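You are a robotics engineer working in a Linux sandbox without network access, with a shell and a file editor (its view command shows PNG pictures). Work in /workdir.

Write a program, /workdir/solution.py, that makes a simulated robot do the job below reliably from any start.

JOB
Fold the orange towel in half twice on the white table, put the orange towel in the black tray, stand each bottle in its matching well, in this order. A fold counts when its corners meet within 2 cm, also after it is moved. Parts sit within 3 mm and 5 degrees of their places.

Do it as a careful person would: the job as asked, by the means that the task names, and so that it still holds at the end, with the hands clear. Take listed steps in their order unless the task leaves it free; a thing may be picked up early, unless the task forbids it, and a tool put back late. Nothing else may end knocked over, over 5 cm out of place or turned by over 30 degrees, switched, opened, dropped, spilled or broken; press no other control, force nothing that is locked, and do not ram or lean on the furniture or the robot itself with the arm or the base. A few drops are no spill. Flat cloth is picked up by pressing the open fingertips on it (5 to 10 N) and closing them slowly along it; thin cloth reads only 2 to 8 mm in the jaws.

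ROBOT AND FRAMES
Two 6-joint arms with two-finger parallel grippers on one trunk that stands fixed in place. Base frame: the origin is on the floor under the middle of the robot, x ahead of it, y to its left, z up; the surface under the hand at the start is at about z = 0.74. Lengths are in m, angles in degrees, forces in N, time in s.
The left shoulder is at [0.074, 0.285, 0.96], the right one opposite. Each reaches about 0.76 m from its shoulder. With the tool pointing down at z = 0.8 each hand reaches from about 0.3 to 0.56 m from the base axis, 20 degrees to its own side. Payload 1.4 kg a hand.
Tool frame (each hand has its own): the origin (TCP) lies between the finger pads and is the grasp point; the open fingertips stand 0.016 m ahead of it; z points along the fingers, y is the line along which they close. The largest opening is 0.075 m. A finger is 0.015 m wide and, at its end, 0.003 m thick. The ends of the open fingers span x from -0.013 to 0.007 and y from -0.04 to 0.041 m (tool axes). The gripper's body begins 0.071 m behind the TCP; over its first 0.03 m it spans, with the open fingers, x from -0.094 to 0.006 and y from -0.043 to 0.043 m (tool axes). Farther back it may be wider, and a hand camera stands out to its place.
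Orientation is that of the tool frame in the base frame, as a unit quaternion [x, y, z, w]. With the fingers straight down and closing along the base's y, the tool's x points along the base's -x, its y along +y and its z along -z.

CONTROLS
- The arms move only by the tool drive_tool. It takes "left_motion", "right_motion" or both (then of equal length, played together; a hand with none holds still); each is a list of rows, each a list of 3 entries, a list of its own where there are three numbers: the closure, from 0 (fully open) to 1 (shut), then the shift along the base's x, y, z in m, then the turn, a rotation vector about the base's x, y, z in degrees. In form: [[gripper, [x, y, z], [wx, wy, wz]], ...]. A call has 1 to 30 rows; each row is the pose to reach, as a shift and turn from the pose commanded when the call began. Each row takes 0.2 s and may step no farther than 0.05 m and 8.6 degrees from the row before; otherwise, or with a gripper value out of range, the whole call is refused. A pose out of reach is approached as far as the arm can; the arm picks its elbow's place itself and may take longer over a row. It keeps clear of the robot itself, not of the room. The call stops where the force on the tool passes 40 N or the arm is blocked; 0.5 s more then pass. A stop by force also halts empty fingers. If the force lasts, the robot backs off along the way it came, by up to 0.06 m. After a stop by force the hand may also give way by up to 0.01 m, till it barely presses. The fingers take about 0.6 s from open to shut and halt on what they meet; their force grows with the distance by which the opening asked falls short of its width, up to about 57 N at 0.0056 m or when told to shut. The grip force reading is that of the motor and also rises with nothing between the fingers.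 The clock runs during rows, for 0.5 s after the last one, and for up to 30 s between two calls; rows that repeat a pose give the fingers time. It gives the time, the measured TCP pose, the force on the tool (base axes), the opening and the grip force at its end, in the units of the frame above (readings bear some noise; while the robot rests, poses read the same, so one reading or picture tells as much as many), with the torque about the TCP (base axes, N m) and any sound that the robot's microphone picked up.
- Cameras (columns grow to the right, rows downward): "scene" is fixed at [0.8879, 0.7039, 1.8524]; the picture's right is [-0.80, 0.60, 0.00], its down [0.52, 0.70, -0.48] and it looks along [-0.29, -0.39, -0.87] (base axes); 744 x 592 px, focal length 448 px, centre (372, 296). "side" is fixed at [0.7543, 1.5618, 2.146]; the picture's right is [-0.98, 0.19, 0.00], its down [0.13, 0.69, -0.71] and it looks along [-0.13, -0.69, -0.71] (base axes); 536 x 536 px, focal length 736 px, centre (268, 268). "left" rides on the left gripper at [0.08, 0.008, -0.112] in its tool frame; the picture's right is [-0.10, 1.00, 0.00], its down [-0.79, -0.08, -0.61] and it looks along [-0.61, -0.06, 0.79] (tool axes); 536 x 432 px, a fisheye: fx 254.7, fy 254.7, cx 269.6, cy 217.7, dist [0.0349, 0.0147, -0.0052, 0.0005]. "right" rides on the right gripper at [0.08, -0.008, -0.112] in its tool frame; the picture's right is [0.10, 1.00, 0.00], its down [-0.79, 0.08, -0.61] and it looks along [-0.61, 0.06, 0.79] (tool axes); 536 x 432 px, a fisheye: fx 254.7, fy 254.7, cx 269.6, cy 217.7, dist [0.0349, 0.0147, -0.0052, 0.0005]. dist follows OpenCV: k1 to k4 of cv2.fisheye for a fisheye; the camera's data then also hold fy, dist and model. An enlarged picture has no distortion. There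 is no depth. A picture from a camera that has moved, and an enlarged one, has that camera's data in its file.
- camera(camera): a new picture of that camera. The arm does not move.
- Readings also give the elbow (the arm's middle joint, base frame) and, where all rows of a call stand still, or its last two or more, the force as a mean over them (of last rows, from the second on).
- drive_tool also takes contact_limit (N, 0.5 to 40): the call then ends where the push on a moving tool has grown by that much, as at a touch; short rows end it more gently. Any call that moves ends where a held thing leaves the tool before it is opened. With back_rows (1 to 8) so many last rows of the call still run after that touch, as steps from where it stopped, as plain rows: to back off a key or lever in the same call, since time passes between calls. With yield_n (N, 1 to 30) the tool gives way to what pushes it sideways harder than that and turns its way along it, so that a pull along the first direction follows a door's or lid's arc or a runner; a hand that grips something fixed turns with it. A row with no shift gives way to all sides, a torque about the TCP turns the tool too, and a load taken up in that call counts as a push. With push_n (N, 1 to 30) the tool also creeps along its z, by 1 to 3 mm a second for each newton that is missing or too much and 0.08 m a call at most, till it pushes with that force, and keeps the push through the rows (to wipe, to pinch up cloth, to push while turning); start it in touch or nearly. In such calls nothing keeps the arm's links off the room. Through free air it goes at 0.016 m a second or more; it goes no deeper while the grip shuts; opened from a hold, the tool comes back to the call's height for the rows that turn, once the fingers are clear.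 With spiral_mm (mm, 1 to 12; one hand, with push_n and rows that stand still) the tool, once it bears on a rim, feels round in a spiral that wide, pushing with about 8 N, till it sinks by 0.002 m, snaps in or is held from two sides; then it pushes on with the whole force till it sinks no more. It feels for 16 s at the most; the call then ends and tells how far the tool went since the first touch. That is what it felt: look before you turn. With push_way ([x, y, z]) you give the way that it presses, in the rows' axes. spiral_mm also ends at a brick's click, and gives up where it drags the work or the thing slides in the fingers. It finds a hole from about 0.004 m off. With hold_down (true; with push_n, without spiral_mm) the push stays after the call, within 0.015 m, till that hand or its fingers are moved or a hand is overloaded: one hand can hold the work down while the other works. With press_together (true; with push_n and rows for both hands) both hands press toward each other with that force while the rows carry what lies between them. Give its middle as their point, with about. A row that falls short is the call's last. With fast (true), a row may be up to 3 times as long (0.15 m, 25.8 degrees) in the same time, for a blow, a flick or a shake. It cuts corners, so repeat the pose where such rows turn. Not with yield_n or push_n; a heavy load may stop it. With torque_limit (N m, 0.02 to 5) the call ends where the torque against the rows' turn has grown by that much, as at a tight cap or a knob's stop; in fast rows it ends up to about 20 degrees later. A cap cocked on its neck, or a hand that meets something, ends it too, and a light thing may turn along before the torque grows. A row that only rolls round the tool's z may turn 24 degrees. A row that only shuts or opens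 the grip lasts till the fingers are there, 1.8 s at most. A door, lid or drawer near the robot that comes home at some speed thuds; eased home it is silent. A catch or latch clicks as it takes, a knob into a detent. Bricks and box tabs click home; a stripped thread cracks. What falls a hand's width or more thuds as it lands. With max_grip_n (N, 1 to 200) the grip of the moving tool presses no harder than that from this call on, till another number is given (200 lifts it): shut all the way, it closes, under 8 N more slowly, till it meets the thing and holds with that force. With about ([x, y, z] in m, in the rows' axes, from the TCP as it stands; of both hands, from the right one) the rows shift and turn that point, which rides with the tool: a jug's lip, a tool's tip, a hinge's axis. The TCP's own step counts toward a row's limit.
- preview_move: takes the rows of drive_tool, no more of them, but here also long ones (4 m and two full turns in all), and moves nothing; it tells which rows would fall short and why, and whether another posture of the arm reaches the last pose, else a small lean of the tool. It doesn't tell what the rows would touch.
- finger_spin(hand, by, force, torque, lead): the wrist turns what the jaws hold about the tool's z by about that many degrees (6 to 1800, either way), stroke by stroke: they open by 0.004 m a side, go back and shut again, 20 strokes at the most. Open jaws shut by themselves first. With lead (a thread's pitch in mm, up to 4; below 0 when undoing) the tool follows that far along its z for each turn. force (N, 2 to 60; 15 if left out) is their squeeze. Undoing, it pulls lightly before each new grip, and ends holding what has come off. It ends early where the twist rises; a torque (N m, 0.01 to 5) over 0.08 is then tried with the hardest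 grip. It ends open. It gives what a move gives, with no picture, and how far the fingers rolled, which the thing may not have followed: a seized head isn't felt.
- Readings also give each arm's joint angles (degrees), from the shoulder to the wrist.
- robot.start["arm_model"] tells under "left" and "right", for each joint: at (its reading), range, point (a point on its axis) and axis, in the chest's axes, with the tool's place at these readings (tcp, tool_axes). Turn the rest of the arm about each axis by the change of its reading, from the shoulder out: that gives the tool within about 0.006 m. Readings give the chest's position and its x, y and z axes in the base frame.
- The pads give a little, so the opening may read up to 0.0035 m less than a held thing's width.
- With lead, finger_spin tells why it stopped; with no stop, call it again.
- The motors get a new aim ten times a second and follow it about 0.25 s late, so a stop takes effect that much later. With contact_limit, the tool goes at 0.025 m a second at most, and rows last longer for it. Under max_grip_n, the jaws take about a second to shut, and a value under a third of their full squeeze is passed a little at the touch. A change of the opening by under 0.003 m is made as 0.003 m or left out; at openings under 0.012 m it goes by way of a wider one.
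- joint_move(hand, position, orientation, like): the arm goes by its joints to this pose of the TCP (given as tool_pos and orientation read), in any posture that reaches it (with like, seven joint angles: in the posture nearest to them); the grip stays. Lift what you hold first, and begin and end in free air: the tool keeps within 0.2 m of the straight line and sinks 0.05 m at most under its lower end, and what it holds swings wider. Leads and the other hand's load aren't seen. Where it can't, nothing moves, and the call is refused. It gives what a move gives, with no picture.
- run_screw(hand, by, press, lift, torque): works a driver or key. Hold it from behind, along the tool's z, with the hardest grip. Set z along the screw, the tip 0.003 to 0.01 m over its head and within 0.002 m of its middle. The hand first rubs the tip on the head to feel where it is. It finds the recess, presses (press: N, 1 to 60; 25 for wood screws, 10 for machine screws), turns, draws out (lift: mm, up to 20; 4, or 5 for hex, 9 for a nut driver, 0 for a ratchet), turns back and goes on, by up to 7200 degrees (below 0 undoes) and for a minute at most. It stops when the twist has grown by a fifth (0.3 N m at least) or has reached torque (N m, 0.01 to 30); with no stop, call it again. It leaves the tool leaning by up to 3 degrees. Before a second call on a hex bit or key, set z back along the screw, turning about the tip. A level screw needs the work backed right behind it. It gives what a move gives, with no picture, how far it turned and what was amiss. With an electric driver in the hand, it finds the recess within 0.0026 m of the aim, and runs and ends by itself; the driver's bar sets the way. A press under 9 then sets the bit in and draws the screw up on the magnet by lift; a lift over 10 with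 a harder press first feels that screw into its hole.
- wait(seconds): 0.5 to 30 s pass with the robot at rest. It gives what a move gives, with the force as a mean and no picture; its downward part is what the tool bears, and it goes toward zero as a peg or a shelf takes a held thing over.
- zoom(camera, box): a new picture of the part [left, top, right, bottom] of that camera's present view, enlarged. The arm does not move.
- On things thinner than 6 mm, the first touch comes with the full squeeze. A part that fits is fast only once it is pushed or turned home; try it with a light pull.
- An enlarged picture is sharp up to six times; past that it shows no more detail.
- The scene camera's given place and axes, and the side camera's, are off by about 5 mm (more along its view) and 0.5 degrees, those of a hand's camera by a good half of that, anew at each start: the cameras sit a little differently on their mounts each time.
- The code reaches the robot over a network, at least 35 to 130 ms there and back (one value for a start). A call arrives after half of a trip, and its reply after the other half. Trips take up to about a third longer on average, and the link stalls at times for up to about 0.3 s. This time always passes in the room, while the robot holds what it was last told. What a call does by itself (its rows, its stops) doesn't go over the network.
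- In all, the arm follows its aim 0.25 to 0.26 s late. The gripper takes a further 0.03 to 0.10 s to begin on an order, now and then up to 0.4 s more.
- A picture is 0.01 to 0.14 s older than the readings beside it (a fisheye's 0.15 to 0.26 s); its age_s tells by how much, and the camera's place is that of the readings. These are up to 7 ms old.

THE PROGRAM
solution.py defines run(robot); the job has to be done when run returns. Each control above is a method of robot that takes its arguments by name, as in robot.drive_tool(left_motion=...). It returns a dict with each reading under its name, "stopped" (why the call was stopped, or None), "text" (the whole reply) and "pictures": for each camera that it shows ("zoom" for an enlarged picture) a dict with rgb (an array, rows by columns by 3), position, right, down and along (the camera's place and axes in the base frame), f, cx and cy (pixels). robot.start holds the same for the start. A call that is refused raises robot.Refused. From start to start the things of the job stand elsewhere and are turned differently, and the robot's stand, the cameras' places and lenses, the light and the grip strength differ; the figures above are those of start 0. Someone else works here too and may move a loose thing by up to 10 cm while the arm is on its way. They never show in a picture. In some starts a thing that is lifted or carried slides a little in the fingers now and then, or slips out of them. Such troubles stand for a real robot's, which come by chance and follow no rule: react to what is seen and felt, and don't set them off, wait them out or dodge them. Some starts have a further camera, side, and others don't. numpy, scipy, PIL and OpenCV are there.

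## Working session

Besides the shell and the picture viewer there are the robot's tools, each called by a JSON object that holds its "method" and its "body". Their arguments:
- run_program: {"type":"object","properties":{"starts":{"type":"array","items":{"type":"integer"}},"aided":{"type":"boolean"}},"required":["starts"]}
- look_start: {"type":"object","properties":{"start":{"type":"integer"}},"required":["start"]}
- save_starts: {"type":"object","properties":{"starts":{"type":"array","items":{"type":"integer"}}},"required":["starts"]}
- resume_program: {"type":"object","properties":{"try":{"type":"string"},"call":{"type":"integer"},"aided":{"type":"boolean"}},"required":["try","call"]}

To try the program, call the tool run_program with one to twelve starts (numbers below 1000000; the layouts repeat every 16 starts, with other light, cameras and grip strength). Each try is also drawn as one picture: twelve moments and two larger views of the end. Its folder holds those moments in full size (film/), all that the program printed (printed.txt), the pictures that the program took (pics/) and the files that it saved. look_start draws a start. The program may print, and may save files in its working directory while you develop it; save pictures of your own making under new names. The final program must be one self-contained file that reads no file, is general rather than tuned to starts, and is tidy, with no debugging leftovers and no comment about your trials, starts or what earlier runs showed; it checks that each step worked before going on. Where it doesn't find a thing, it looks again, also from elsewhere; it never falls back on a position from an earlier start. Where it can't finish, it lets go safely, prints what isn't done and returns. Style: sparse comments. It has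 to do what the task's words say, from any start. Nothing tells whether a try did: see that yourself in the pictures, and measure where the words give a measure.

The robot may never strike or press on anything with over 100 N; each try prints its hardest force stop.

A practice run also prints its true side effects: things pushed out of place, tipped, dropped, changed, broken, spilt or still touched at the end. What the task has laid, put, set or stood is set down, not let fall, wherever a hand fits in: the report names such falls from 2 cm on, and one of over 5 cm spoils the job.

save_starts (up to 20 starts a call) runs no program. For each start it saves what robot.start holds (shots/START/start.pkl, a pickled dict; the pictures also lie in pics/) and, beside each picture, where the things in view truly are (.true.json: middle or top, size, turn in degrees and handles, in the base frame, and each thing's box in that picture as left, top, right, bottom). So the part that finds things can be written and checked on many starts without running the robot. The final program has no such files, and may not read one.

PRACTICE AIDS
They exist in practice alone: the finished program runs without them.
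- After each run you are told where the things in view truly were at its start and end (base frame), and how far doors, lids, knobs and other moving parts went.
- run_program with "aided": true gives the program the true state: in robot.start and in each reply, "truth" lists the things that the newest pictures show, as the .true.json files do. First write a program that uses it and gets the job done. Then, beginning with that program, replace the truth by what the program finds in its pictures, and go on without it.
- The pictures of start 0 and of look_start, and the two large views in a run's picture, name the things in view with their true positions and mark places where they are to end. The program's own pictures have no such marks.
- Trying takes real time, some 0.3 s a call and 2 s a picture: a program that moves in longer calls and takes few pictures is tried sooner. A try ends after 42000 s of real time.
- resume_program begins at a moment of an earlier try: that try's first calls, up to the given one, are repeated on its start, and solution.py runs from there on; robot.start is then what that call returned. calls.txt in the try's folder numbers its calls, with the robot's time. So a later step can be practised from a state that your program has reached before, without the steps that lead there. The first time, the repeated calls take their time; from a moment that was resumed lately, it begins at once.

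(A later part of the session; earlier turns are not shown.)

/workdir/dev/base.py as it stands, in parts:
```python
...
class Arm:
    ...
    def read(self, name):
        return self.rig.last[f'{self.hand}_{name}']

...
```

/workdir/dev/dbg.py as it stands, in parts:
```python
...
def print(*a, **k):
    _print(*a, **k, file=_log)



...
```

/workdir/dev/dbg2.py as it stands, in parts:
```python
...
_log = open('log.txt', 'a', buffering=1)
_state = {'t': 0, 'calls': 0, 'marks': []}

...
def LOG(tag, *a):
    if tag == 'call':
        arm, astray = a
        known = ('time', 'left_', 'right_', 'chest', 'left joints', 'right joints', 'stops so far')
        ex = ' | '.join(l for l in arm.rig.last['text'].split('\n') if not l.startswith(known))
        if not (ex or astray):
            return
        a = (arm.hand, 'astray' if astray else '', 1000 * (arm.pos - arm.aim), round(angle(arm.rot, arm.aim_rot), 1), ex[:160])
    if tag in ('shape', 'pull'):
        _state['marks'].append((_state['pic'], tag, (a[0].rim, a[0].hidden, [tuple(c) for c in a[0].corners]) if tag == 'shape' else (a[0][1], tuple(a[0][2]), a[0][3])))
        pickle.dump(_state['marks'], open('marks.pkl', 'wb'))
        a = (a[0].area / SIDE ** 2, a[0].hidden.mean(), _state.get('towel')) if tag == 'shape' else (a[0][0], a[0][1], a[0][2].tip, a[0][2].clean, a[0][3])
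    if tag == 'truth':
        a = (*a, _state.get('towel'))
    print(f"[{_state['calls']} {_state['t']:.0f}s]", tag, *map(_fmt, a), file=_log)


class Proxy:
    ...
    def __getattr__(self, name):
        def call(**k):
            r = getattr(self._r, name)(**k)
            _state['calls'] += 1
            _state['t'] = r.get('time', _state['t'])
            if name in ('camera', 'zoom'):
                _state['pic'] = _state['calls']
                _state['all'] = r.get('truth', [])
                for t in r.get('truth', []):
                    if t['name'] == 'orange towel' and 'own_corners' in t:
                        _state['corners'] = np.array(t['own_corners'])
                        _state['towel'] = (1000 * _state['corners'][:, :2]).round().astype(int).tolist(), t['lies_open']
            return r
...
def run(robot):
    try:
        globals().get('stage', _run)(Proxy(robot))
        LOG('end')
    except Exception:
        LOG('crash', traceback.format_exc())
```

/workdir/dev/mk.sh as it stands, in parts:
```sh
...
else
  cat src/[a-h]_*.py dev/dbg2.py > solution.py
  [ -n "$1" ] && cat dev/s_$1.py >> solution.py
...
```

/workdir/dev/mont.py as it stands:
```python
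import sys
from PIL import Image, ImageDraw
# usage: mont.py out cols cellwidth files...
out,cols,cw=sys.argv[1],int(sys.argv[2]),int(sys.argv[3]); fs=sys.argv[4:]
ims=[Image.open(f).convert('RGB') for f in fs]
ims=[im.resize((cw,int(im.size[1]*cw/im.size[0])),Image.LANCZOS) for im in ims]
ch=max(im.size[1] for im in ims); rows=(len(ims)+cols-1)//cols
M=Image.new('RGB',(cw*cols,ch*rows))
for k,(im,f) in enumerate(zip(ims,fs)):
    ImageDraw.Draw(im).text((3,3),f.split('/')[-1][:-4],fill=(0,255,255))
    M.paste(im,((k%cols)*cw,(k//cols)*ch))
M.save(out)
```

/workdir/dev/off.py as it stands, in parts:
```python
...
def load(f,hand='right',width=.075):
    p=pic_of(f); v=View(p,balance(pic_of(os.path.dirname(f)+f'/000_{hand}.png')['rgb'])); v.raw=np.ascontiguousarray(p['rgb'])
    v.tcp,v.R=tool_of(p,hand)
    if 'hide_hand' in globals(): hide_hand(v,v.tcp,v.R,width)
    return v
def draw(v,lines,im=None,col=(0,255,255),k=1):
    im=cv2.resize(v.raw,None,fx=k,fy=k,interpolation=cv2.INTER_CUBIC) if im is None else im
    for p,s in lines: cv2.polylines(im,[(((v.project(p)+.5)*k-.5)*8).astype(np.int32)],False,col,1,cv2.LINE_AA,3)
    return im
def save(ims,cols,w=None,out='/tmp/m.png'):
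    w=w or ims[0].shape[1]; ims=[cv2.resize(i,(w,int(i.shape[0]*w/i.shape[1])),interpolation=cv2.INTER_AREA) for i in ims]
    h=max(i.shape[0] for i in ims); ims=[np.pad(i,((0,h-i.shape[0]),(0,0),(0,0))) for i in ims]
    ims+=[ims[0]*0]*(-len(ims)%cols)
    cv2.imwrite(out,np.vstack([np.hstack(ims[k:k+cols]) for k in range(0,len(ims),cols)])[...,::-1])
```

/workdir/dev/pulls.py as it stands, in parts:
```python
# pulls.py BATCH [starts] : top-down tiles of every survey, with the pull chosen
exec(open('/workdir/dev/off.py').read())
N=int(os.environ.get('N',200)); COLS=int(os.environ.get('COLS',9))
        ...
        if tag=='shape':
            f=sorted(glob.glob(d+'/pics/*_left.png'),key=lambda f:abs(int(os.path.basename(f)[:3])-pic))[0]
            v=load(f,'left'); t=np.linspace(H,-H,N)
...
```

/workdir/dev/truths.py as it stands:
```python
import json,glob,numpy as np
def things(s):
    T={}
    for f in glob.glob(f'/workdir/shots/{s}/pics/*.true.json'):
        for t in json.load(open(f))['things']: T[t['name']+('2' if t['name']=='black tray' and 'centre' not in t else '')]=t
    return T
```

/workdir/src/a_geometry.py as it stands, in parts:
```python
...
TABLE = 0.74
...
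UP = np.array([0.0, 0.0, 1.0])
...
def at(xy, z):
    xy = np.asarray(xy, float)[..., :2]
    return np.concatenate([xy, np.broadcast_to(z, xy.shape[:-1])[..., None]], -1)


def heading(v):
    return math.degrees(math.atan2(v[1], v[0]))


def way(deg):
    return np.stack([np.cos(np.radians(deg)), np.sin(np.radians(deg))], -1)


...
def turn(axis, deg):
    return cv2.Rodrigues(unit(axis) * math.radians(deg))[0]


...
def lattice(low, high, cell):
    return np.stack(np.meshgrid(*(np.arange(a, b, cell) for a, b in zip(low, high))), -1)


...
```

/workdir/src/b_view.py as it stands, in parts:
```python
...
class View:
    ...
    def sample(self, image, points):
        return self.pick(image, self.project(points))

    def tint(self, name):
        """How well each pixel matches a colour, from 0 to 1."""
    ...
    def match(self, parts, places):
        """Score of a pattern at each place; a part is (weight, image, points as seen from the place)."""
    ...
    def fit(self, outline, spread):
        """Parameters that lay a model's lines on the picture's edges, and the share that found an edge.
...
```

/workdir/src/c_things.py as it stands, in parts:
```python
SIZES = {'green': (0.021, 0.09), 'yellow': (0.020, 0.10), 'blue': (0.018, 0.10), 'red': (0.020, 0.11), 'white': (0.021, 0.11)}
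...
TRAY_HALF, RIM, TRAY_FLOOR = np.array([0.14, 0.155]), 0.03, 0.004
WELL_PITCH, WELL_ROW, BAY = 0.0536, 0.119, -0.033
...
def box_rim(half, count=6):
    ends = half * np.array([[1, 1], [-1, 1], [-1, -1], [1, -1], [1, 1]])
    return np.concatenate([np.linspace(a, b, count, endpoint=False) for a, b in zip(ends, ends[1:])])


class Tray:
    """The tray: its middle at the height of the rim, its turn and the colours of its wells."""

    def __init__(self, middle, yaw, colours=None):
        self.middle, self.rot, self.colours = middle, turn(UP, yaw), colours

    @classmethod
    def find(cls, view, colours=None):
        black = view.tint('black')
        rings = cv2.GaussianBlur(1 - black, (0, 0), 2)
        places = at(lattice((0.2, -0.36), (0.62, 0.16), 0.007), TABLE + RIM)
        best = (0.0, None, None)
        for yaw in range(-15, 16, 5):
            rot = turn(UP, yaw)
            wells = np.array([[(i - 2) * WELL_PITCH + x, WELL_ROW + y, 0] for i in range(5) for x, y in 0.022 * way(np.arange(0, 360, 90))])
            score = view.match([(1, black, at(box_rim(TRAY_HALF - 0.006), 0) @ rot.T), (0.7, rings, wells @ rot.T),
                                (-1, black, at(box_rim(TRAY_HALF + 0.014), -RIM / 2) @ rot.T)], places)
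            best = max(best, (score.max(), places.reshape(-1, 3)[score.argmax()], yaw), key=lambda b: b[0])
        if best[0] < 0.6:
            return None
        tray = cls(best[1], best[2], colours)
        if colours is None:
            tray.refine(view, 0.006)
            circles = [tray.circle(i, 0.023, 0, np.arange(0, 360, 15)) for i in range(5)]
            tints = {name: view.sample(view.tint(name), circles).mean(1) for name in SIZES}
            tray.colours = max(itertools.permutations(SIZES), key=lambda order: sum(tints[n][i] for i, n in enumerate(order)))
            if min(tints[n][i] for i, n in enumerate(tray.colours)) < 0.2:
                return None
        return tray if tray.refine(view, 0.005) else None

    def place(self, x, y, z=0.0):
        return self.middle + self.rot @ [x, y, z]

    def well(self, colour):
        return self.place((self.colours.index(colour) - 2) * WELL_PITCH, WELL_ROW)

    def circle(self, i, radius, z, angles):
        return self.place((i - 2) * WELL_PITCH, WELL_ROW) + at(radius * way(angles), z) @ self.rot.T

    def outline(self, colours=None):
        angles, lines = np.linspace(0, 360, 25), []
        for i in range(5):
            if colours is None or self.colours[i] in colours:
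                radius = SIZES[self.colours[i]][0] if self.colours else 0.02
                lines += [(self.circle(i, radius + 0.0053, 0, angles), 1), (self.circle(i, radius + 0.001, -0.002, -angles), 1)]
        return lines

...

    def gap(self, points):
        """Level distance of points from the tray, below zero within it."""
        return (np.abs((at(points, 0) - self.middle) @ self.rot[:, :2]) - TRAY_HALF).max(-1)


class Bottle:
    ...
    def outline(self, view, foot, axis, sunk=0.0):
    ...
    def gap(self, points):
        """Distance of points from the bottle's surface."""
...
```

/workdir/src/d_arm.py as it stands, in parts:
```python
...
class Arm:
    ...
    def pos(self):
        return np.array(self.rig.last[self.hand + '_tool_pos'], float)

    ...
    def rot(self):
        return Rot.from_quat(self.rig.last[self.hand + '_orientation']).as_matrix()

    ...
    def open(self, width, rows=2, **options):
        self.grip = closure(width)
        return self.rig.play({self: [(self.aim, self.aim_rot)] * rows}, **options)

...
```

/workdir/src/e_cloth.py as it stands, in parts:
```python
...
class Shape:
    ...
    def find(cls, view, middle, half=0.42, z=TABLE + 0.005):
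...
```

{"method": "run_program", "body": {"starts": [0,1,3,4,6,12], "aided": true}}

```text
start 0: the program ran to its end; ended at 369 s after 314 calls; force stops 0; side effects: none; picture: runs/028_start0/film.png
truly, at the start (base frame, m): orange towel middle [0.423, 0.229, 0.76], its own corners [[0.398, 0.278, 0.743], [0.293, 0.218, 0.743], [0.557, 0.095, 0.746], [0.434, 0.325, 0.747]], 35% lying open; white table top [0.55, 0.065, 0.74], turned -90.0 degrees; black tray top [0.37, -0.158, 0.744], turned -90.0 degrees; glaze bottle middle [0.266, -0.332, 0.795], turned 4.0 degrees; polish bottle middle [0.383, -0.345, 0.795], turned -53.0 degrees; sealant bottle middle [0.661, -0.224, 0.79], turned -32.0 degrees; compound bottle middle [0.274, -0.435, 0.79], turned 103.0 degrees; wax bottle middle [0.682, -0.352, 0.785], turned -171.0 degrees; black tray middle [0.37, -0.125, 0.755], turned -90.0 degrees
truly, at the end (base frame, m): orange towel middle [0.423, 0.229, 0.76], its own corners [[0.398, 0.278, 0.743], [0.293, 0.218, 0.743], [0.557, 0.095, 0.746], [0.434, 0.325, 0.747]], 35% lying open; white table top [0.55, 0.065, 0.74], turned -90.0 degrees; black tray top [0.37, -0.158, 0.744], turned -90.0 degrees; glaze bottle middle [0.266, -0.332, 0.795], turned 4.0 degrees; polish bottle middle [0.383, -0.345, 0.795], turned -53.0 degrees; sealant bottle middle [0.661, -0.224, 0.79], turned -32.0 degrees; compound bottle middle [0.274, -0.435, 0.79], turned 103.0 degrees; wax bottle middle [0.682, -0.352, 0.785], turned -171.0 degrees; black tray middle [0.37, -0.125, 0.755], turned -90.0 degrees

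start 1: the program ran to its end; ended at 226 s after 163 calls; force stops 0; side effects: none; picture: runs/028_start1/film.png
truly, at the start (base frame, m): orange towel middle [0.506, 0.284, 0.761], its own corners [[0.497, 0.341, 0.743], [0.38, 0.297, 0.743], [0.609, 0.182, 0.745], [0.541, 0.387, 0.744]], 31% lying open; white table top [0.6, 0.065, 0.74], turned -90.0 degrees; black tray top [0.42, -0.158, 0.744], turned -90.0 degrees; glaze bottle middle [0.331, -0.355, 0.795], turned 174.0 degrees; polish bottle middle [0.449, -0.423, 0.795], turned 26.0 degrees; sealant bottle middle [0.375, -0.418, 0.79], turned -113.0 degrees; compound bottle middle [0.449, -0.331, 0.79], turned 153.0 degrees; wax bottle middle [0.698, -0.322, 0.785], turned 121.0 degrees; black tray middle [0.42, -0.125, 0.755], turned -90.0 degrees
truly, at the end (base frame, m): orange towel middle [0.506, 0.284, 0.76], its own corners [[0.497, 0.341, 0.743], [0.38, 0.297, 0.743], [0.609, 0.182, 0.745], [0.541, 0.387, 0.744]], 31% lying open; white table top [0.6, 0.065, 0.74], turned -90.0 degrees; black tray top [0.42, -0.158, 0.744], turned -90.0 degrees; glaze bottle middle [0.331, -0.355, 0.795], turned 174.0 degrees; polish bottle middle [0.449, -0.423, 0.795], turned 26.0 degrees; sealant bottle middle [0.375, -0.418, 0.79], turned -113.0 degrees; compound bottle middle [0.449, -0.331, 0.79], turned 153.0 degrees; wax bottle middle [0.698, -0.322, 0.785], turned 121.0 degrees; black tray middle [0.42, -0.125, 0.755], turned -90.0 degrees

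start 3: the program ran to its end; ended at 202 s after 145 calls; force stops 0; side effects: none; picture: runs/028_start3/film.png
truly, at the start (base frame, m): orange towel middle [0.486, 0.254, 0.76], its own corners [[0.396, 0.308, 0.743], [0.38, 0.19, 0.743], [0.67, 0.215, 0.745], [0.472, 0.356, 0.745]], 33% lying open; white table top [0.6, 0.065, 0.74], turned -90.0 degrees; black tray top [0.42, -0.158, 0.744], turned -90.0 degrees; glaze bottle middle [0.506, -0.456, 0.795], turned -60.0 degrees; polish bottle middle [0.4, -0.483, 0.795], turned 138.0 degrees; sealant bottle middle [0.682, -0.286, 0.79], turned 160.0 degrees; compound bottle middle [0.368, -0.352, 0.79], turned 158.0 degrees; wax bottle middle [0.59, -0.333, 0.785], turned 37.0 degrees; black tray middle [0.42, -0.125, 0.755], turned -90.0 degrees; timing belt middle [0.48, -0.785, 0.751], turned 0.0 degrees; brown kit box lid flap middle [0.435, -0.891, 0.741], turned to 0.0 degrees (shut 90.0, open 0.0)
truly, at the end (base frame, m): orange towel middle [0.486, 0.254, 0.76], its own corners [[0.396, 0.308, 0.743], [0.38, 0.19, 0.743], [0.67, 0.215, 0.745], [0.472, 0.356, 0.745]], 33% lying open; white table top [0.6, 0.065, 0.74], turned -90.0 degrees; black tray top [0.42, -0.158, 0.744], turned -90.0 degrees; glaze bottle middle [0.506, -0.456, 0.795], turned -60.0 degrees; polish bottle middle [0.4, -0.483, 0.795], turned 138.0 degrees; sealant bottle middle [0.682, -0.286, 0.79], turned 160.0 degrees; compound bottle middle [0.368, -0.352, 0.79], turned 158.0 degrees; wax bottle middle [0.59, -0.333, 0.785], turned 37.0 degrees; black tray middle [0.42, -0.125, 0.755], turned -90.0 degrees
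truly, parts that move: brown kit box lid flap turns from 90 (shut) to 0 (open) degrees: 0 at the start, 0 to 0 on the way, 0 at the end

start 4: the program ran to its end; ended at 114 s after 86 calls; force stops 0; side effects: none; picture: runs/028_start4/film.png
truly, at the start (base frame, m): orange towel middle [0.543, 0.241, 0.76], its own corners [[0.516, 0.29, 0.743], [0.416, 0.228, 0.743], [0.679, 0.142, 0.745], [0.58, 0.362, 0.744]], 34% lying open; white table top [0.65, 0.015, 0.74], turned -90.0 degrees; black tray top [0.47, -0.208, 0.744], turned -90.0 degrees; glaze bottle middle [0.37, -0.38, 0.795], turned -150.0 degrees; polish bottle middle [0.534, -0.501, 0.795], turned -34.0 degrees; sealant bottle middle [0.709, -0.353, 0.79], turned -66.0 degrees; compound bottle middle [0.383, -0.514, 0.79], turned -171.0 degrees; wax bottle middle [0.491, -0.424, 0.785], turned 53.0 degrees; black tray middle [0.47, -0.175, 0.755], turned -90.0 degrees
truly, at the end (base frame, m): orange towel middle [0.492, 0.262, 0.744], its own corners [[0.385, 0.379, 0.743], [0.361, 0.04, 0.748], [0.696, 0.145, 0.747], [0.615, 0.487, 0.744]], 91% lying open; white table top [0.65, 0.015, 0.74], turned -90.0 degrees; black tray top [0.47, -0.208, 0.744], turned -90.0 degrees; glaze bottle middle [0.37, -0.38, 0.795], turned -150.0 degrees; polish bottle middle [0.534, -0.501, 0.795], turned -34.0 degrees; sealant bottle middle [0.709, -0.353, 0.79], turned -66.0 degrees; compound bottle middle [0.383, -0.514, 0.79], turned -171.0 degrees; wax bottle middle [0.491, -0.424, 0.785], turned 53.0 degrees; black tray middle [0.47, -0.175, 0.755], turned -90.0 degrees

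start 6: the program ran to its end; ended at 213 s after 169 calls; force stops 0; side effects: none; picture: runs/028_start6/film.png
truly, at the start (base frame, m): orange towel middle [0.469, 0.289, 0.76], its own corners [[0.447, 0.352, 0.743], [0.341, 0.279, 0.743], [0.599, 0.153, 0.746], [0.488, 0.399, 0.746]], 35% lying open; white table top [0.6, 0.065, 0.74], turned -90.0 degrees; black tray top [0.42, -0.158, 0.744], turned -90.0 degrees; glaze bottle middle [0.252, -0.382, 0.795], turned -143.0 degrees; polish bottle middle [0.349, -0.343, 0.795], turned -166.0 degrees; sealant bottle middle [0.665, -0.273, 0.79], turned 138.0 degrees; compound bottle middle [0.419, -0.407, 0.79], turned -111.0 degrees; wax bottle middle [0.562, -0.37, 0.785], turned 127.0 degrees; black tray middle [0.42, -0.125, 0.755], turned -90.0 degrees; timing belt middle [0.48, -0.785, 0.751], turned 0.0 degrees; brown kit box lid flap middle [0.435, -0.891, 0.741], turned to 0.0 degrees (shut 90.0, open 0.0)
truly, at the end (base frame, m): orange towel middle [0.47, 0.291, 0.759], its own corners [[0.447, 0.352, 0.743], [0.341, 0.279, 0.743], [0.599, 0.153, 0.746], [0.512, 0.42, 0.745]], 36% lying open; white table top [0.6, 0.065, 0.74], turned -90.0 degrees; black tray top [0.42, -0.158, 0.744], turned -90.0 degrees; glaze bottle middle [0.252, -0.382, 0.795], turned -143.0 degrees; polish bottle middle [0.349, -0.343, 0.795], turned -166.0 degrees; sealant bottle middle [0.665, -0.273, 0.79], turned 138.0 degrees; compound bottle middle [0.419, -0.407, 0.79], turned -111.0 degrees; wax bottle middle [0.562, -0.37, 0.785], turned 127.0 degrees; black tray middle [0.42, -0.125, 0.755], turned -90.0 degrees
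truly, parts that move: brown kit box lid flap turns from 90 (shut) to 0 (open) degrees: 0 at the start, 0 to 0 on the way, 0 at the end

start 12: the program ran to its end; ended at 21 s after 19 calls; force stops 0; side effects: none; picture: runs/028_start12/film.png
truly, at the start (base frame, m): orange towel middle [0.568, 0.34, 0.758], its own corners [[0.517, 0.393, 0.743], [0.452, 0.284, 0.743], [0.734, 0.286, 0.746], [0.581, 0.444, 0.743]], 36% lying open; white table top [0.65, 0.115, 0.74], turned -90.0 degrees; black tray top [0.47, -0.108, 0.744], turned -90.0 degrees; glaze bottle middle [0.397, -0.325, 0.795], turned 175.0 degrees; polish bottle middle [0.549, -0.28, 0.795], turned -102.0 degrees; sealant bottle middle [0.729, -0.203, 0.79], turned 67.0 degrees; compound bottle middle [0.321, -0.295, 0.79], turned -160.0 degrees; wax bottle middle [0.527, -0.355, 0.785], turned 179.0 degrees; black tray middle [0.47, -0.075, 0.755], turned -90.0 degrees; timing belt middle [0.53, -0.735, 0.751], turned 0.0 degrees; brown kit box lid flap middle [0.485, -0.841, 0.741], turned to 0.0 degrees (shut 90.0, open 0.0); brown kit box left lid wing middle [0.374, -0.943, 0.741], turned to 0.0 degrees (shut 90.0, open 0.0)
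truly, at the end (base frame, m): orange towel middle [0.568, 0.34, 0.758], its own corners [[0.517, 0.393, 0.743], [0.452, 0.284, 0.743], [0.734, 0.286, 0.746], [0.581, 0.444, 0.743]], 36% lying open; white table top [0.65, 0.115, 0.74], turned -90.0 degrees; black tray top [0.47, -0.108, 0.744], turned -90.0 degrees; glaze bottle middle [0.397, -0.325, 0.795], turned 175.0 degrees; polish bottle middle [0.549, -0.28, 0.795], turned -102.0 degrees; sealant bottle middle [0.729, -0.203, 0.79], turned 67.0 degrees; compound bottle middle [0.321, -0.295, 0.79], turned -160.0 degrees; wax bottle middle [0.527, -0.355, 0.785], turned 179.0 degrees; black tray middle [0.47, -0.075, 0.755], turned -90.0 degrees
truly, parts that move: brown kit box lid flap turns from 90 (shut) to 0 (open) degrees: 0 at the start, 0 to 0 on the way, 0 at the end; brown kit box left lid wing turns from 90 (shut) to 0 (open) degrees: 0 at the start, 0 to 0 on the way, 0 at the end
```

```bash
cd /workdir && for s in 0 1 4 6 12; do echo == $s; head -22 runs/028_start$s/log.txt | cut -c1-190; done; python3 dev/pulls.py 028 4
```

```text
== 0
[4 6s] mount right [-0.2565 -1.1802  0.    ] 0.9667
[4 6s] tray [ 0.3721 -0.1396  0.7701] -4.6408 (green yellow blue red white)
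[8 11s] shape 0.3084 0.0000 (((398 278) (293 218) (557 95) (434 325)) 0.3500)
[8 11s] pull 5.3164 left [0.5617 0.2993] 0.7378 [0.5471 0.5854]
[12 17s] hover left [ 1.3 12.2]
[16 20s] touch left floor 0.7404 miss [20.8  0.9] False (-2.9000 -0.5000 5.0000)
[21 25s] touch left floor 0.7410 miss [-8.9 -2.4] False (-1.2000 -0.4000 4.0000)
[26 30s] touch left floor 0.7406 miss [ 4.5 -1.2] False (-2.5000 -0.2000 3.7000)
[28 34s] held left 0.0000
[28 34s] setback the fingers did not catch the towel
[34 42s] shape 0.3079 0.0000 (((398 278) (293 218) (557 95) (434 325)) 0.3500)
[34 42s] pull 5.3955 left [0.559  0.2996] 0.8208 [0.5471 0.5854]
[38 47s] hover left [ 5.6 10.6]
[42 51s] mount left [4.3 1.4 0. ] 0.8667
[42 51s] touch left floor 0.7404 miss [10.4  3. ] False (-1.4000 -0.6000 4.7000)
[47 56s] touch left floor 0.7406 miss [-3.6  1.1] False (0.9000 -0.5000 4.9000)
[49 59s] held left 0.0000
[49 59s] setback the fingers did not catch the towel
[55 67s] shape 0.3045 0.0000 (((398 278) (293 218) (557 95) (434 325)) 0.3500)
[55 67s] pull 5.4952 left [0.5525 0.3033] 0.8925 [0.5471 0.5854]
[59 72s] hover left [5.9 4. ]
[63 76s] touch left floor 0.7403 miss [14.1  4.6] False (-3.0000 -0.2000 6.3000)
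== 1
[4 6s] tray [ 0.4208 -0.1085  0.779 ] 1.0842 (green yellow blue red white)
[8 12s] shape 0.3360 0.0000 (((497 341) (380 297) (609 182) (541 387)) 0.3100)
[8 12s] pull 4.7760 left [0.6881 0.3417] 0.6302 [0.5766 0.6052]
[12 18s] hover left [-1.  24.8]
[16 22s] touch left floor 0.7464 miss [-3.  -2.2] True (-5.6000 -0.9000 6.4000)
[18 26s] held left 0.0000
[18 26s] setback the fingers did not catch the towel
[24 33s] shape 0.3268 0.0000 (((497 341) (380 297) (609 182) (541 387)) 0.3100)
[24 33s] pull 4.7073 left [0.4961 0.3877] 0.0000 [0.5766 0.6052]
[28 39s] setback the towel is not where it was
[34 47s] shape 0.3290 0.0000 (((497 341) (380 297) (609 182) (541 387)) 0.3100)
[34 47s] pull 4.7211 left [0.6805 0.3397] 0.6081 [0.5766 0.6052]
[38 53s] hover left [12.  21.6]
[42 57s] touch left floor 0.7469 miss [-3.7 -2.2] True (-4.6000 -0.1000 6.7000)
[44 61s] held left 0.0000
[44 61s] setback the fingers did not catch the towel
[50 68s] mount left [-5.7  0.7  0. ] 0.9000
[50 68s] shape 0.3345 0.0000 (((497 341) (380 297) (609 182) (541 387)) 0.3100)
[50 68s] pull 4.5536 left [0.6896 0.3382] 0.4874 [0.5766 0.6052]
[54 74s] hover left [ 0.1 23.2]
[58 78s] touch left floor 0.7463 miss [-1.2 -2.5] True (-5.0000 -0.6000 6.6000)
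[60 82s] held left 0.0000
== 4
[4 6s] tray [ 0.4728 -0.1786  0.7581] 1.5291 (green yellow blue red white)
[8 11s] mount left [-3.3 -0.3  0. ] 1.0000
[8 11s] shape 0.3637 0.0000 (((516 290) (416 228) (679 142) (580 362)) 0.3400)
[8 11s] pull 5.8084 left [0.5963 0.3383] 1.0000 [0.6134 0.532 ]
[12 17s] hover left [-10.6  21.6]
[16 20s] touch left floor 0.7446 miss [-8.3  7.1] False (-0.6000 0.0000 5.9000)
[21 25s] touch left floor 0.7450 miss [0.4 2.2] False (-1.0000 -0.2000 4.7000)
[23 29s] held left 0.0020
[30 39s] shape 0.6161 0.0000 (((503 332) (416 221) (748 193) (615 521)) 0.6100)
[30 39s] pull 2.2163 near right [0.4434 0.1861] 0.0000 [0.3478 0.0264]
[34 44s] hover left [-12.   10.6]
[38 48s] touch left floor 0.7426 miss [  3.9 -14.4] False (-0.4000 0.8000 7.2000)
[43 52s] touch left floor 0.7441 miss [ 3.9 -5.4] False (-2.9000 0.7000 5.7000)
[45 56s] held left 0.0060
[52 65s] shape 0.7591 0.1108 (((378 279) (321 62) (643 54) (582 402)) 0.7300)
[52 65s] pull 2.4610 left [0.606  0.3887] 1.0000 [0.6134 0.532 ]
[56 71s] hover left [-21.8  18.8]
[60 74s] touch left floor 0.7432 miss [-3.1  0. ] False (-3.2000 -0.5000 6.6000)
[62 79s] held left 0.0027
[69 89s] shape 0.9151 0.0000 (((389 385) (405 49) (726 190) (607 518)) 0.9100)
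[69 89s] pull 2.4813 near right [0.4129 0.029 ] 1.0000 [0.3478 0.0264]
[73 96s] hover left [-11.6   8.4]
== 6
[10 12s] tray [ 0.4389 -0.1177  0.7878] 0.1200 (green yellow blue red white)
[14 17s] shape 0.3643 0.0000 (((447 352) (341 279) (599 153) (488 399)) 0.3500)
[14 17s] pull 4.8896 left [0.6485 0.3626] 0.5986 [0.5846 0.5911]
[18 22s] setback the towel is not where it was
[24 29s] shape 0.3606 0.0000 (((447 352) (341 279) (599 153) (488 399)) 0.3500)
[24 29s] pull 4.4437 left [0.6264 0.3806] 0.0000 [0.5846 0.5911]
[28 35s] setback the towel is not where it was
[34 42s] shape 0.3606 0.0000 (((447 352) (341 279) (599 153) (488 399)) 0.3500)
[34 42s] pull 4.6823 left [0.6449 0.3612] 0.4272 [0.5846 0.5911]
[38 47s] hover left [-36.6  17. ]
[42 51s] touch left floor 0.7466 miss [-1.3805 -1.2036] True (-4.0000 -2.4000 9.1000)
[44 58s] held left 0.0000
[44 58s] setback the fingers did not catch the towel
[50 65s] shape 0.3833 0.0000 (((447 352) (341 279) (599 153) (512 420)) 0.3600)
[50 65s] pull 5.1833 left [0.6658 0.3723] 1.0000 [0.5846 0.5911]
[54 70s] setback the towel is not where it was
[60 77s] shape 0.3785 0.0000 (((447 352) (341 279) (599 153) (512 420)) 0.3600)
[60 77s] pull 5.1867 left [0.6625 0.3697] 1.0000 [0.5846 0.5911]
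[64 83s] setback the towel is not where it was
[70 90s] shape 0.3809 0.0000 (((447 352) (341 279) (599 153) (512 420)) 0.3600)
[70 90s] pull 5.1845 left [0.664  0.3698] 1.0000 [0.5846 0.5911]
[74 95s] setback the towel is not where it was
== 12
[4 6s] mount right [-2.1 -1.2  0. ] 1.0000
[19 20s] crash Traceback (most recent call last):
  File "solution.py", line 896, in run
    globals().get('stage', _run)(Proxy(robot))
    ~~~~~~~~~~~~~~~~~~~~~~~~~~~~^^^^^^^^^^^^^^
  File "solution.py", line 817, in run
    tray = find_tray(rig.right)
  File "solution.py", line 811, in find_tray
    raise Setback('the tray is not to be seen')
<run_path>.Setback: the tray is not to be seen
```

```bash
cd /workdir && python3 dev/mont.py /tmp/m.png 4 480 runs/028_start0/pics/004_right.png runs/028_start4/pics/004_right.png runs/028_start6/pics/004_right.png runs/028_start12/pics/004_right.png runs/028_start0/pics/008_left.png runs/028_start0/pics/012_left.png runs/028_start0/pics/016_left.png runs/028_start0/pics/026_left.png runs/028_start1/pics/008_left.png runs/028_start1/pics/012_left.png runs/028_start1/pics/016_left.png runs/028_start6/pics/018_left.png
```

```text
Traceback (most recent call last):
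  File "/workdir/dev/mont.py", line 5, in <module>
    ims=[Image.open(f).convert('RGB') for f in fs]
         ~~~~~~~~~~^^^
FileNotFoundError: [Errno 2] No such file or directory: 'runs/028_start0/pics/004_right.png'
```

```bash
cd /workdir && ls runs/028_start0/pics | grep png | head -12; head -12 runs/028_start0/calls.txt | cut -c1-150
```

```text
000_left.png
000_right.png
000_scene.png
000_side.png
005_right.png
010_left.png
015_left.png
019_left.png
025_left.png
031_left.png
041_left.png
046_left.png
1 2.7 s drive_tool
2 4.7 s drive_tool
3 5.8 s wait
4 5.9 s camera
5 8.3 s drive_tool
6 10.2 s drive_tool
7 11.2 s wait
8 11.3 s camera
9 14.6 s drive_tool
10 15.6 s drive_tool
11 16.6 s wait
12 16.7 s camera
```

```bash
cd /workdir && python3 - <<'E'
s=open('dev/dbg2.py').read()
s=s.replace("_state['pic'] = _state['calls']","_state['pic'] += 1").replace("'calls': 0,","'calls': 0, 'pic': 0,").replace("""[{_state['calls']} {_state['t']:.0f}s]""","""[{_state['calls']} p{_state['pic']}]""")
s=s.replace("LOG('end')","LOG('end', _state['t'])")
open('dev/dbg2.py','w').write(s)
s=open('dev/off.py').read()
s+='''def pics(d):
    d=d if '/' in d else glob.glob(f'/workdir/runs/{d.replace(":","_start")}')[0]
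    return [None]+sorted([f for f in glob.glob(d+'/pics/*.png') if '/000_' not in f],key=lambda f:int(os.path.basename(f).split('_')[0]))
LOG=lambda *a: None
'''
open('dev/off.py','w').write(s)
s=open('dev/pulls.py').read()
s=s.replace("f=sorted(glob.glob(d+'/pics/*_left.png'),key=lambda f:abs(int(os.path.basename(f)[:3])-pic))[0]","f=pics(d)[pic]")
open('dev/pulls.py','w').write(s)
E
cat > dev/p.py <<'E'
# p.py cols width RUN:START n n a-b ... : montage of pictures by ordinal
exec(open('/workdir/dev/off.py').read())
ims=[]
for a in sys.argv[3:]:
    if ':' in a: P,name=pics(a),a; continue
    r=[int(v) for v in a.split('-')]
    for n in range(r[0],min(r[-1]+1,len(P))):
        im=np.ascontiguousarray(cv2.imread(P[n])[...,::-1]); w=int(sys.argv[2])
        im=cv2.resize(im,(w,im.shape[0]*w//im.shape[1]),interpolation=cv2.INTER_AREA)
        cv2.putText(im,f'{name} p{n}',(3,14),0,.5,(0,255,255),1); ims.append(im)
save(ims,int(sys.argv[1]))
E
python3 dev/p.py 4 480 028:0 1 028:4 1 028:6 1 028:12 1 028:0 2 3 4 6 028:1 2 3 4 028:6 5
```

```text
(no output)
```

View /tmp/m.png

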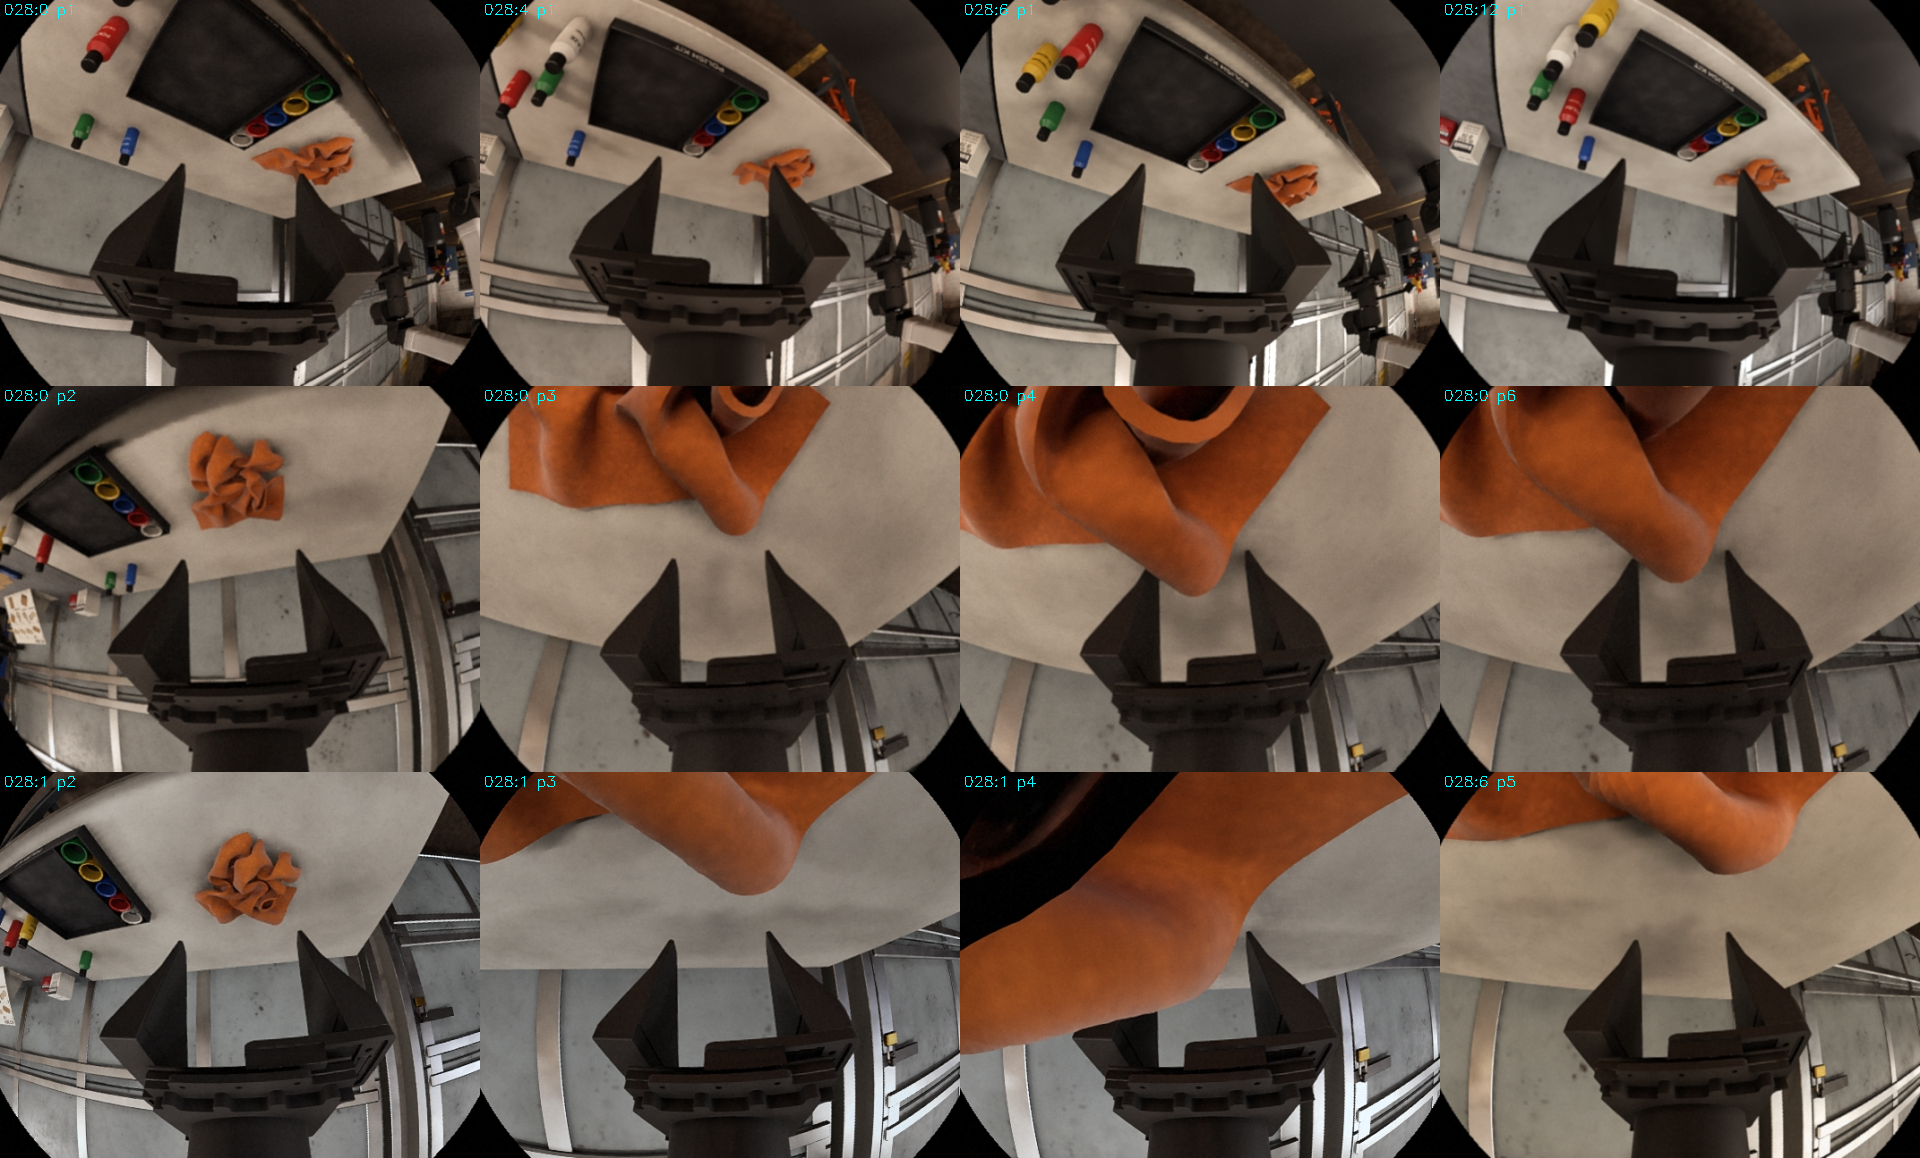

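```bash
cd /workdir && cat > /tmp/t.py <<'E'
exec(open('/workdir/dev/off.py').read())
ims=[]
orig=Tray.refine
def ref(self,view,spread):
    r=orig(self,view,spread); print('   refine',r,self.middle,round(heading(self.rot[:,0]),1),self.colours); global last; last=self; return r
Tray.refine=ref
for a in ('028:0','028:4','028:6','028:12'):
    v=load(pics(a)[1]); print(a,v.pos); last=None
    t=Tray.find(v)
    im=draw(v,last.outline()+[(np.array([last.place(*p) for p in box_rim(TRAY_HALF)]),0)] if last else [],k=2); ims.append(im[:520,100:900])
save(ims,2)
E
python3 /tmp/t.py
```

```text
028:0 [ 0.1251 -0.2736  1.0874]
   refine True [ 0.3712 -0.1387  0.7699] -4.6 None
   refine True [ 0.3713 -0.1386  0.7699] -4.6 ('green', 'yellow', 'blue', 'red', 'white')
028:4 [ 0.1236 -0.2741  1.0847]
   refine True [ 0.4726 -0.1791  0.7582] 1.5 None
   refine True [ 0.4728 -0.1786  0.7581] 1.5 ('green', 'yellow', 'blue', 'red', 'white')
028:6 [ 0.1226 -0.2694  1.0843]
   refine False [ 0.445 -0.101  0.77 ] 0.0 None
   refine False [ 0.445 -0.101  0.77 ] 0.0 ('green', 'yellow', 'blue', 'red', 'white')
028:12 [ 0.1233 -0.2728  1.0874]
   refine False [ 0.452 -0.08   0.77 ] 0.0 None
   refine False [ 0.452 -0.08   0.77 ] 0.0 ('green', 'yellow', 'blue', 'red', 'white')
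```

View /tmp/m.png

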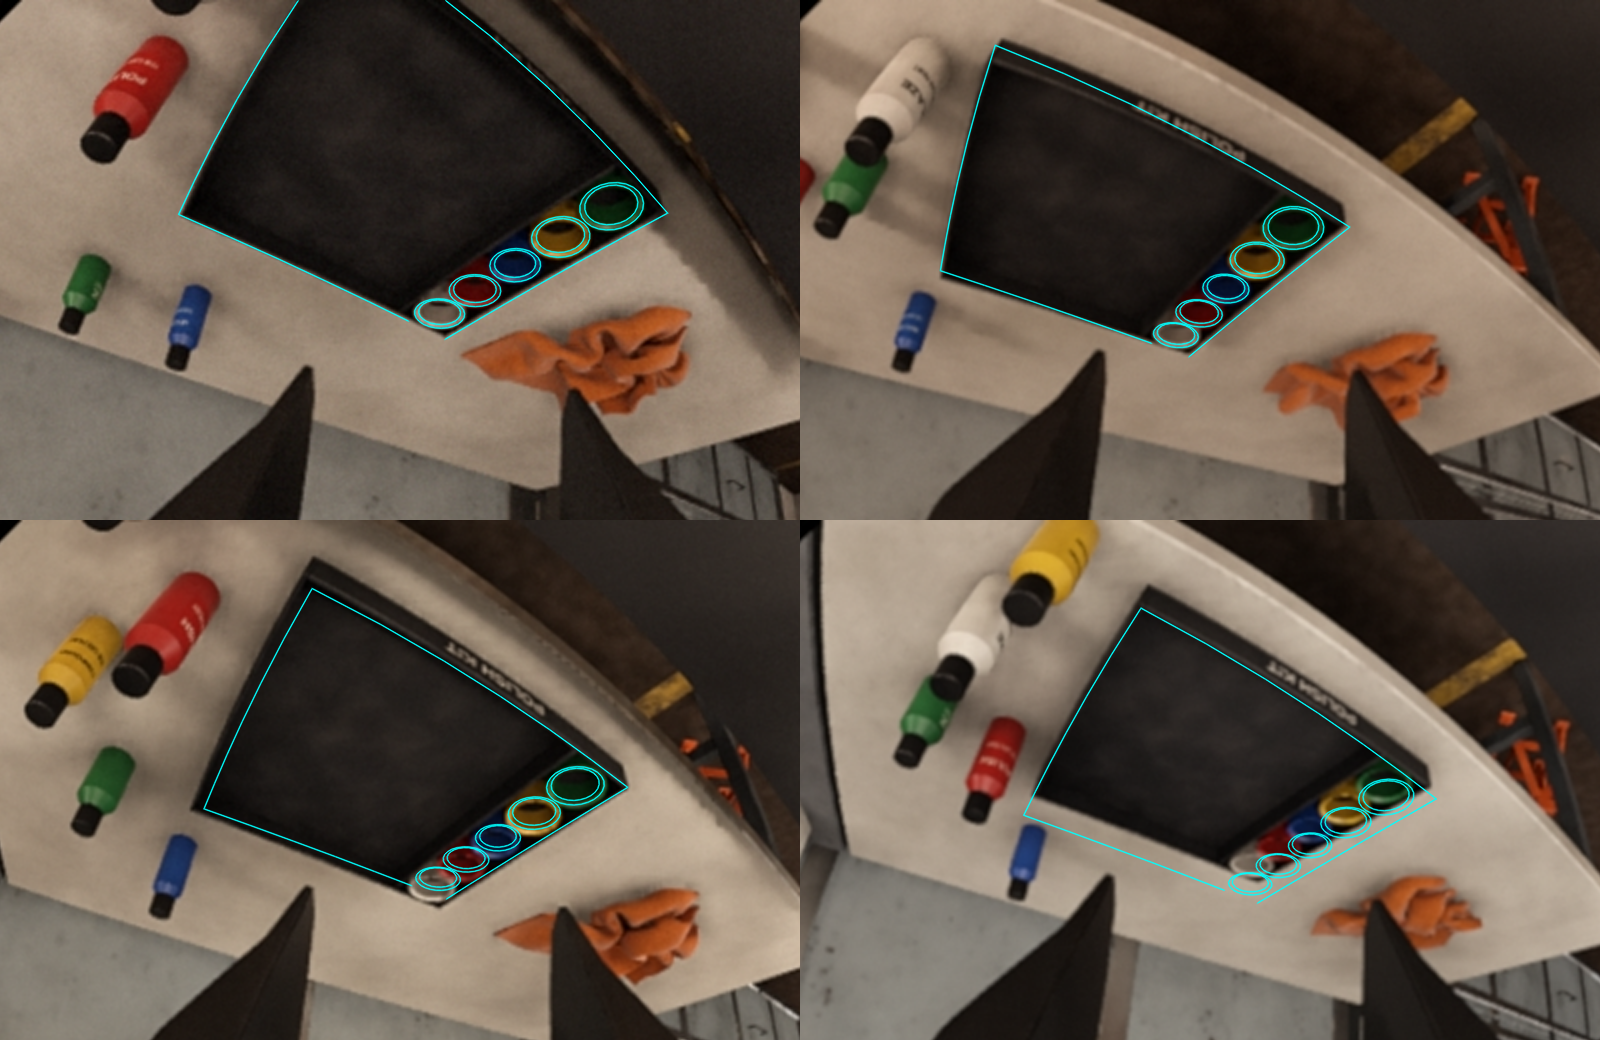

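```bash
cd /workdir && python3 - <<'E'
s=open('src/c_things.py').read()
a=s.index("    @classmethod\n    def find(cls, view"); b=s.index("    def place(self, x, y")
s=s[:a]+'''    @classmethod
    def find(cls, view, colours=None):
        """Finds the whole tray in a picture and sets the picture level by it."""
        black = view.tint('black')
        rings = cv2.GaussianBlur(1 - black, (0, 0), 2)
        wells = np.array([[(i - 2) * WELL_PITCH + x, WELL_ROW + y, 0] for i in range(5) for x, y in 0.022 * way(np.arange(0, 360, 90))])
        best = (0.0, None, None)
        for yaw, rise in itertools.product(range(-15, 16, 5), (-0.03, 0, 0.03)):
            rot, places = turn(UP, yaw), at(lattice((0.18, -0.36), (0.64, 0.16), 0.009), TABLE + RIM + rise)
            score = view.match([(1, black, at(box_rim(TRAY_HALF - 0.008), 0) @ rot.T), (0.7, rings, wells @ rot.T),
                                (-1, black, at(box_rim(TRAY_HALF + 0.016), -RIM / 2) @ rot.T)], places)
            best = max(best, (score.max(), places.reshape(-1, 3)[score.argmax()], yaw), key=lambda b: b[0])
        if best[0] < 0.6:
            return None
        tray = cls(best[1], best[2], colours)
        for _ in range(2):
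            tray.refine(view, tray.sides(view), 0.008, 0.04)
        if colours is None:
            circles = [tray.circle(i, 0.023, 0, np.arange(0, 360, 15)) for i in range(5)]
            tints = {name: view.sample(view.tint(name), circles).mean(1) for name in SIZES}
            tray.colours = max(itertools.permutations(SIZES), key=lambda order: sum(tints[n][i] for i, n in enumerate(order)))
            if min(tints[n][i] for i, n in enumerate(tray.colours)) < 0.2:
                return None
        if tray.refine(view, tray.sides(view) + tray.rings(), 0.004, 0.02) < 0.7:
            return None
        level = Rot.align_vectors([UP], [tray.rot[:, 2]])[0].as_matrix()
        view.rot = level @ view.rot
        return cls(view.pos + level @ (tray.middle - view.pos), heading(level @ tray.rot[:, 0]), tray.colours)

'''+s[b:]
a=s.index("    def outline(self, colours=None):"); b=s.index("    def gap(self, points):\n        \"\"\"Level")
s=s[:a]+'''    def rings(self, colours=SIZES):
        angles, lines = np.linspace(0, 360, 25), []
        for name in colours:
            i, radius = self.colours.index(name), SIZES[name][0]
            lines += [(self.circle(i, radius + 0.0053, 0, angles), 1), (self.circle(i, radius + 0.001, -0.002, -angles), 1)]
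        return lines

    def sides(self, view):
        ends = box_rim(TRAY_HALF, 1)
        eye = (view.pos - self.middle) @ self.rot[:, :2]
        return [(self.middle + at(np.linspace(a, b, 25)[1:-1], -RIM * ((eye - a) @ (a + b) > 0)) @ self.rot.T, -1)
                for a, b in zip(ends, np.roll(ends, -1, 0))]

    def refine(self, view, lines, spread, lean):
        """Fits some of the tray's lines to the picture and gives the share of them that was found."""
        pivot = np.concatenate([points for points, _ in lines]).mean(0)
        moved = lambda p, x: (p - pivot) @ cv2.Rodrigues(x[3:])[0].T + pivot + x[:3]
        x, found = view.fit(lambda x: [(moved(p, x), sign) for p, sign in lines], [spread] * 3 + [lean, lean, max(lean, 0.02)])
        if found > 0.5:
            self.middle, self.rot = moved(self.middle, x), cv2.Rodrigues(x[3:])[0] @ self.rot
        return found

'''+s[b:]
open('src/c_things.py','w').write(s)
E
cat > /tmp/t.py <<'E'
exec(open('/workdir/dev/off.py').read())
exec(open('/workdir/dev/truths.py').read())
ims=[]
for a,ns in (('028:0',[1]),('028:1',[1]),('028:3',[1]),('028:4',[1]),('028:6',[1,2,3]),('028:12',[1,2,3,4,5,6]),('027:1',[1,2,3]),('027:7',[1,2,3]),('027:11',[1,2,3])):
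  T=np.array(things(int(a.split(':')[1]))['black tray']['centre'])
  for n in ns:
    v=load(pics(a)[n]); r0=v.rot.copy(); t0=time.time()
    t=Tray.find(v)
    print(a,n,v.pos.round(2),round(time.time()-t0,1),t and ((1000*(t.middle-at(T,.77))).round(0),round(heading(t.rot[:,0]),1),np.degrees(Rot.from_matrix(v.rot@r0.T).as_rotvec()).round(1),''.join(c[0] for c in t.colours)))
E
python3 /tmp/t.py
```

```text
028:0 1 [ 0.13 -0.27  1.09] 0.4 (array([  6., -14.,  -4.]), -4.4, array([-0.5, -0.3,  0. ]), 'gybrw')
028:1 1 [ 0.12 -0.27  1.09] 0.4 (array([ 0.,  9., -5.]), 1.3, array([-1.7,  0.6,  0. ]), 'gybrw')
028:3 1 [ 0.12 -0.27  1.09] 0.4 (array([ 4., 17., -3.]), 3.7, array([ 1.4,  0.4, -0. ]), 'gybrw')
028:4 1 [ 0.12 -0.27  1.08] 0.4 None
028:6 1 [ 0.12 -0.27  1.08] 0.4 (array([ 5.,  3., -6.]), -0.5, array([-2.1,  2.2, -0. ]), 'gybrw')
028:6 2 [ 0.15 -0.24  0.97] 0.4 (array([3., 8., 2.]), -0.6, array([-2.3,  1.7,  0. ]), 'gybrw')
028:6 3 [ 0.16 -0.26  1.14] 0.4 (array([ 5., -1., -7.]), -1.0, array([-1.8,  2.4,  0. ]), 'gybrw')
028:12 1 [ 0.12 -0.27  1.09] 0.4 (array([ 8., -1., -4.]), 0.6, array([ 0. , -3.6,  0. ]), 'gybrw')
028:12 2 [ 0.15 -0.24  0.97] 0.4 (array([ 8., -3., -5.]), 0.9, array([ 0.3, -3.3,  0. ]), 'gybrw')
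028:12 3 [ 0.16 -0.26  1.14] 0.4 (array([ 7., -6., -9.]), 0.5, array([-0.9, -3.3,  0. ]), 'gybrw')
028:12 4 [ 0.16 -0.24  1.11] 0.4 (array([ 9., -7., -5.]), 0.5, array([-0.2, -3.4, -0. ]), 'gybrw')
028:12 5 [ 0.09 -0.3   1.09] 0.3 (array([10.,  0., -6.]), 0.6, array([-0.9, -4.2, -0. ]), 'gybrw')
028:12 6 [ 0.15 -0.25  1.14] 0.4 (array([ 7., -6., -8.]), 0.6, array([-0.3, -3.4, -0. ]), 'gybrw')
027:1 1 [ 0.3  -0.33  1.14] 0.3 None
027:1 2 [ 0.39 -0.25  1.13] 0.3 None
027:1 3 [ 0.31 -0.11  1.  ] 0.4 (array([-2.,  5., -4.]), 0.8, array([-2.,  1., -0.]), 'gybrw')
027:7 1 [ 0.25 -0.29  1.14] 0.3 None
027:7 2 [ 0.34 -0.21  1.13] 0.3 None
027:7 3 [ 0.26 -0.07  1.  ] 0.4 (array([-6.,  3., -0.]), -0.1, array([-1.6,  0.8,  0. ]), 'gybrw')
027:11 1 [ 0.34 -0.29  1.14] 0.3 None
027:11 2 [ 0.44 -0.21  1.11] 0.3 None
027:11 3 [ 0.36 -0.07  1.  ] 0.4 (array([-2.,  4.,  0.]), -0.0, array([0.5, 0.8, 0. ]), 'gybrw')
```

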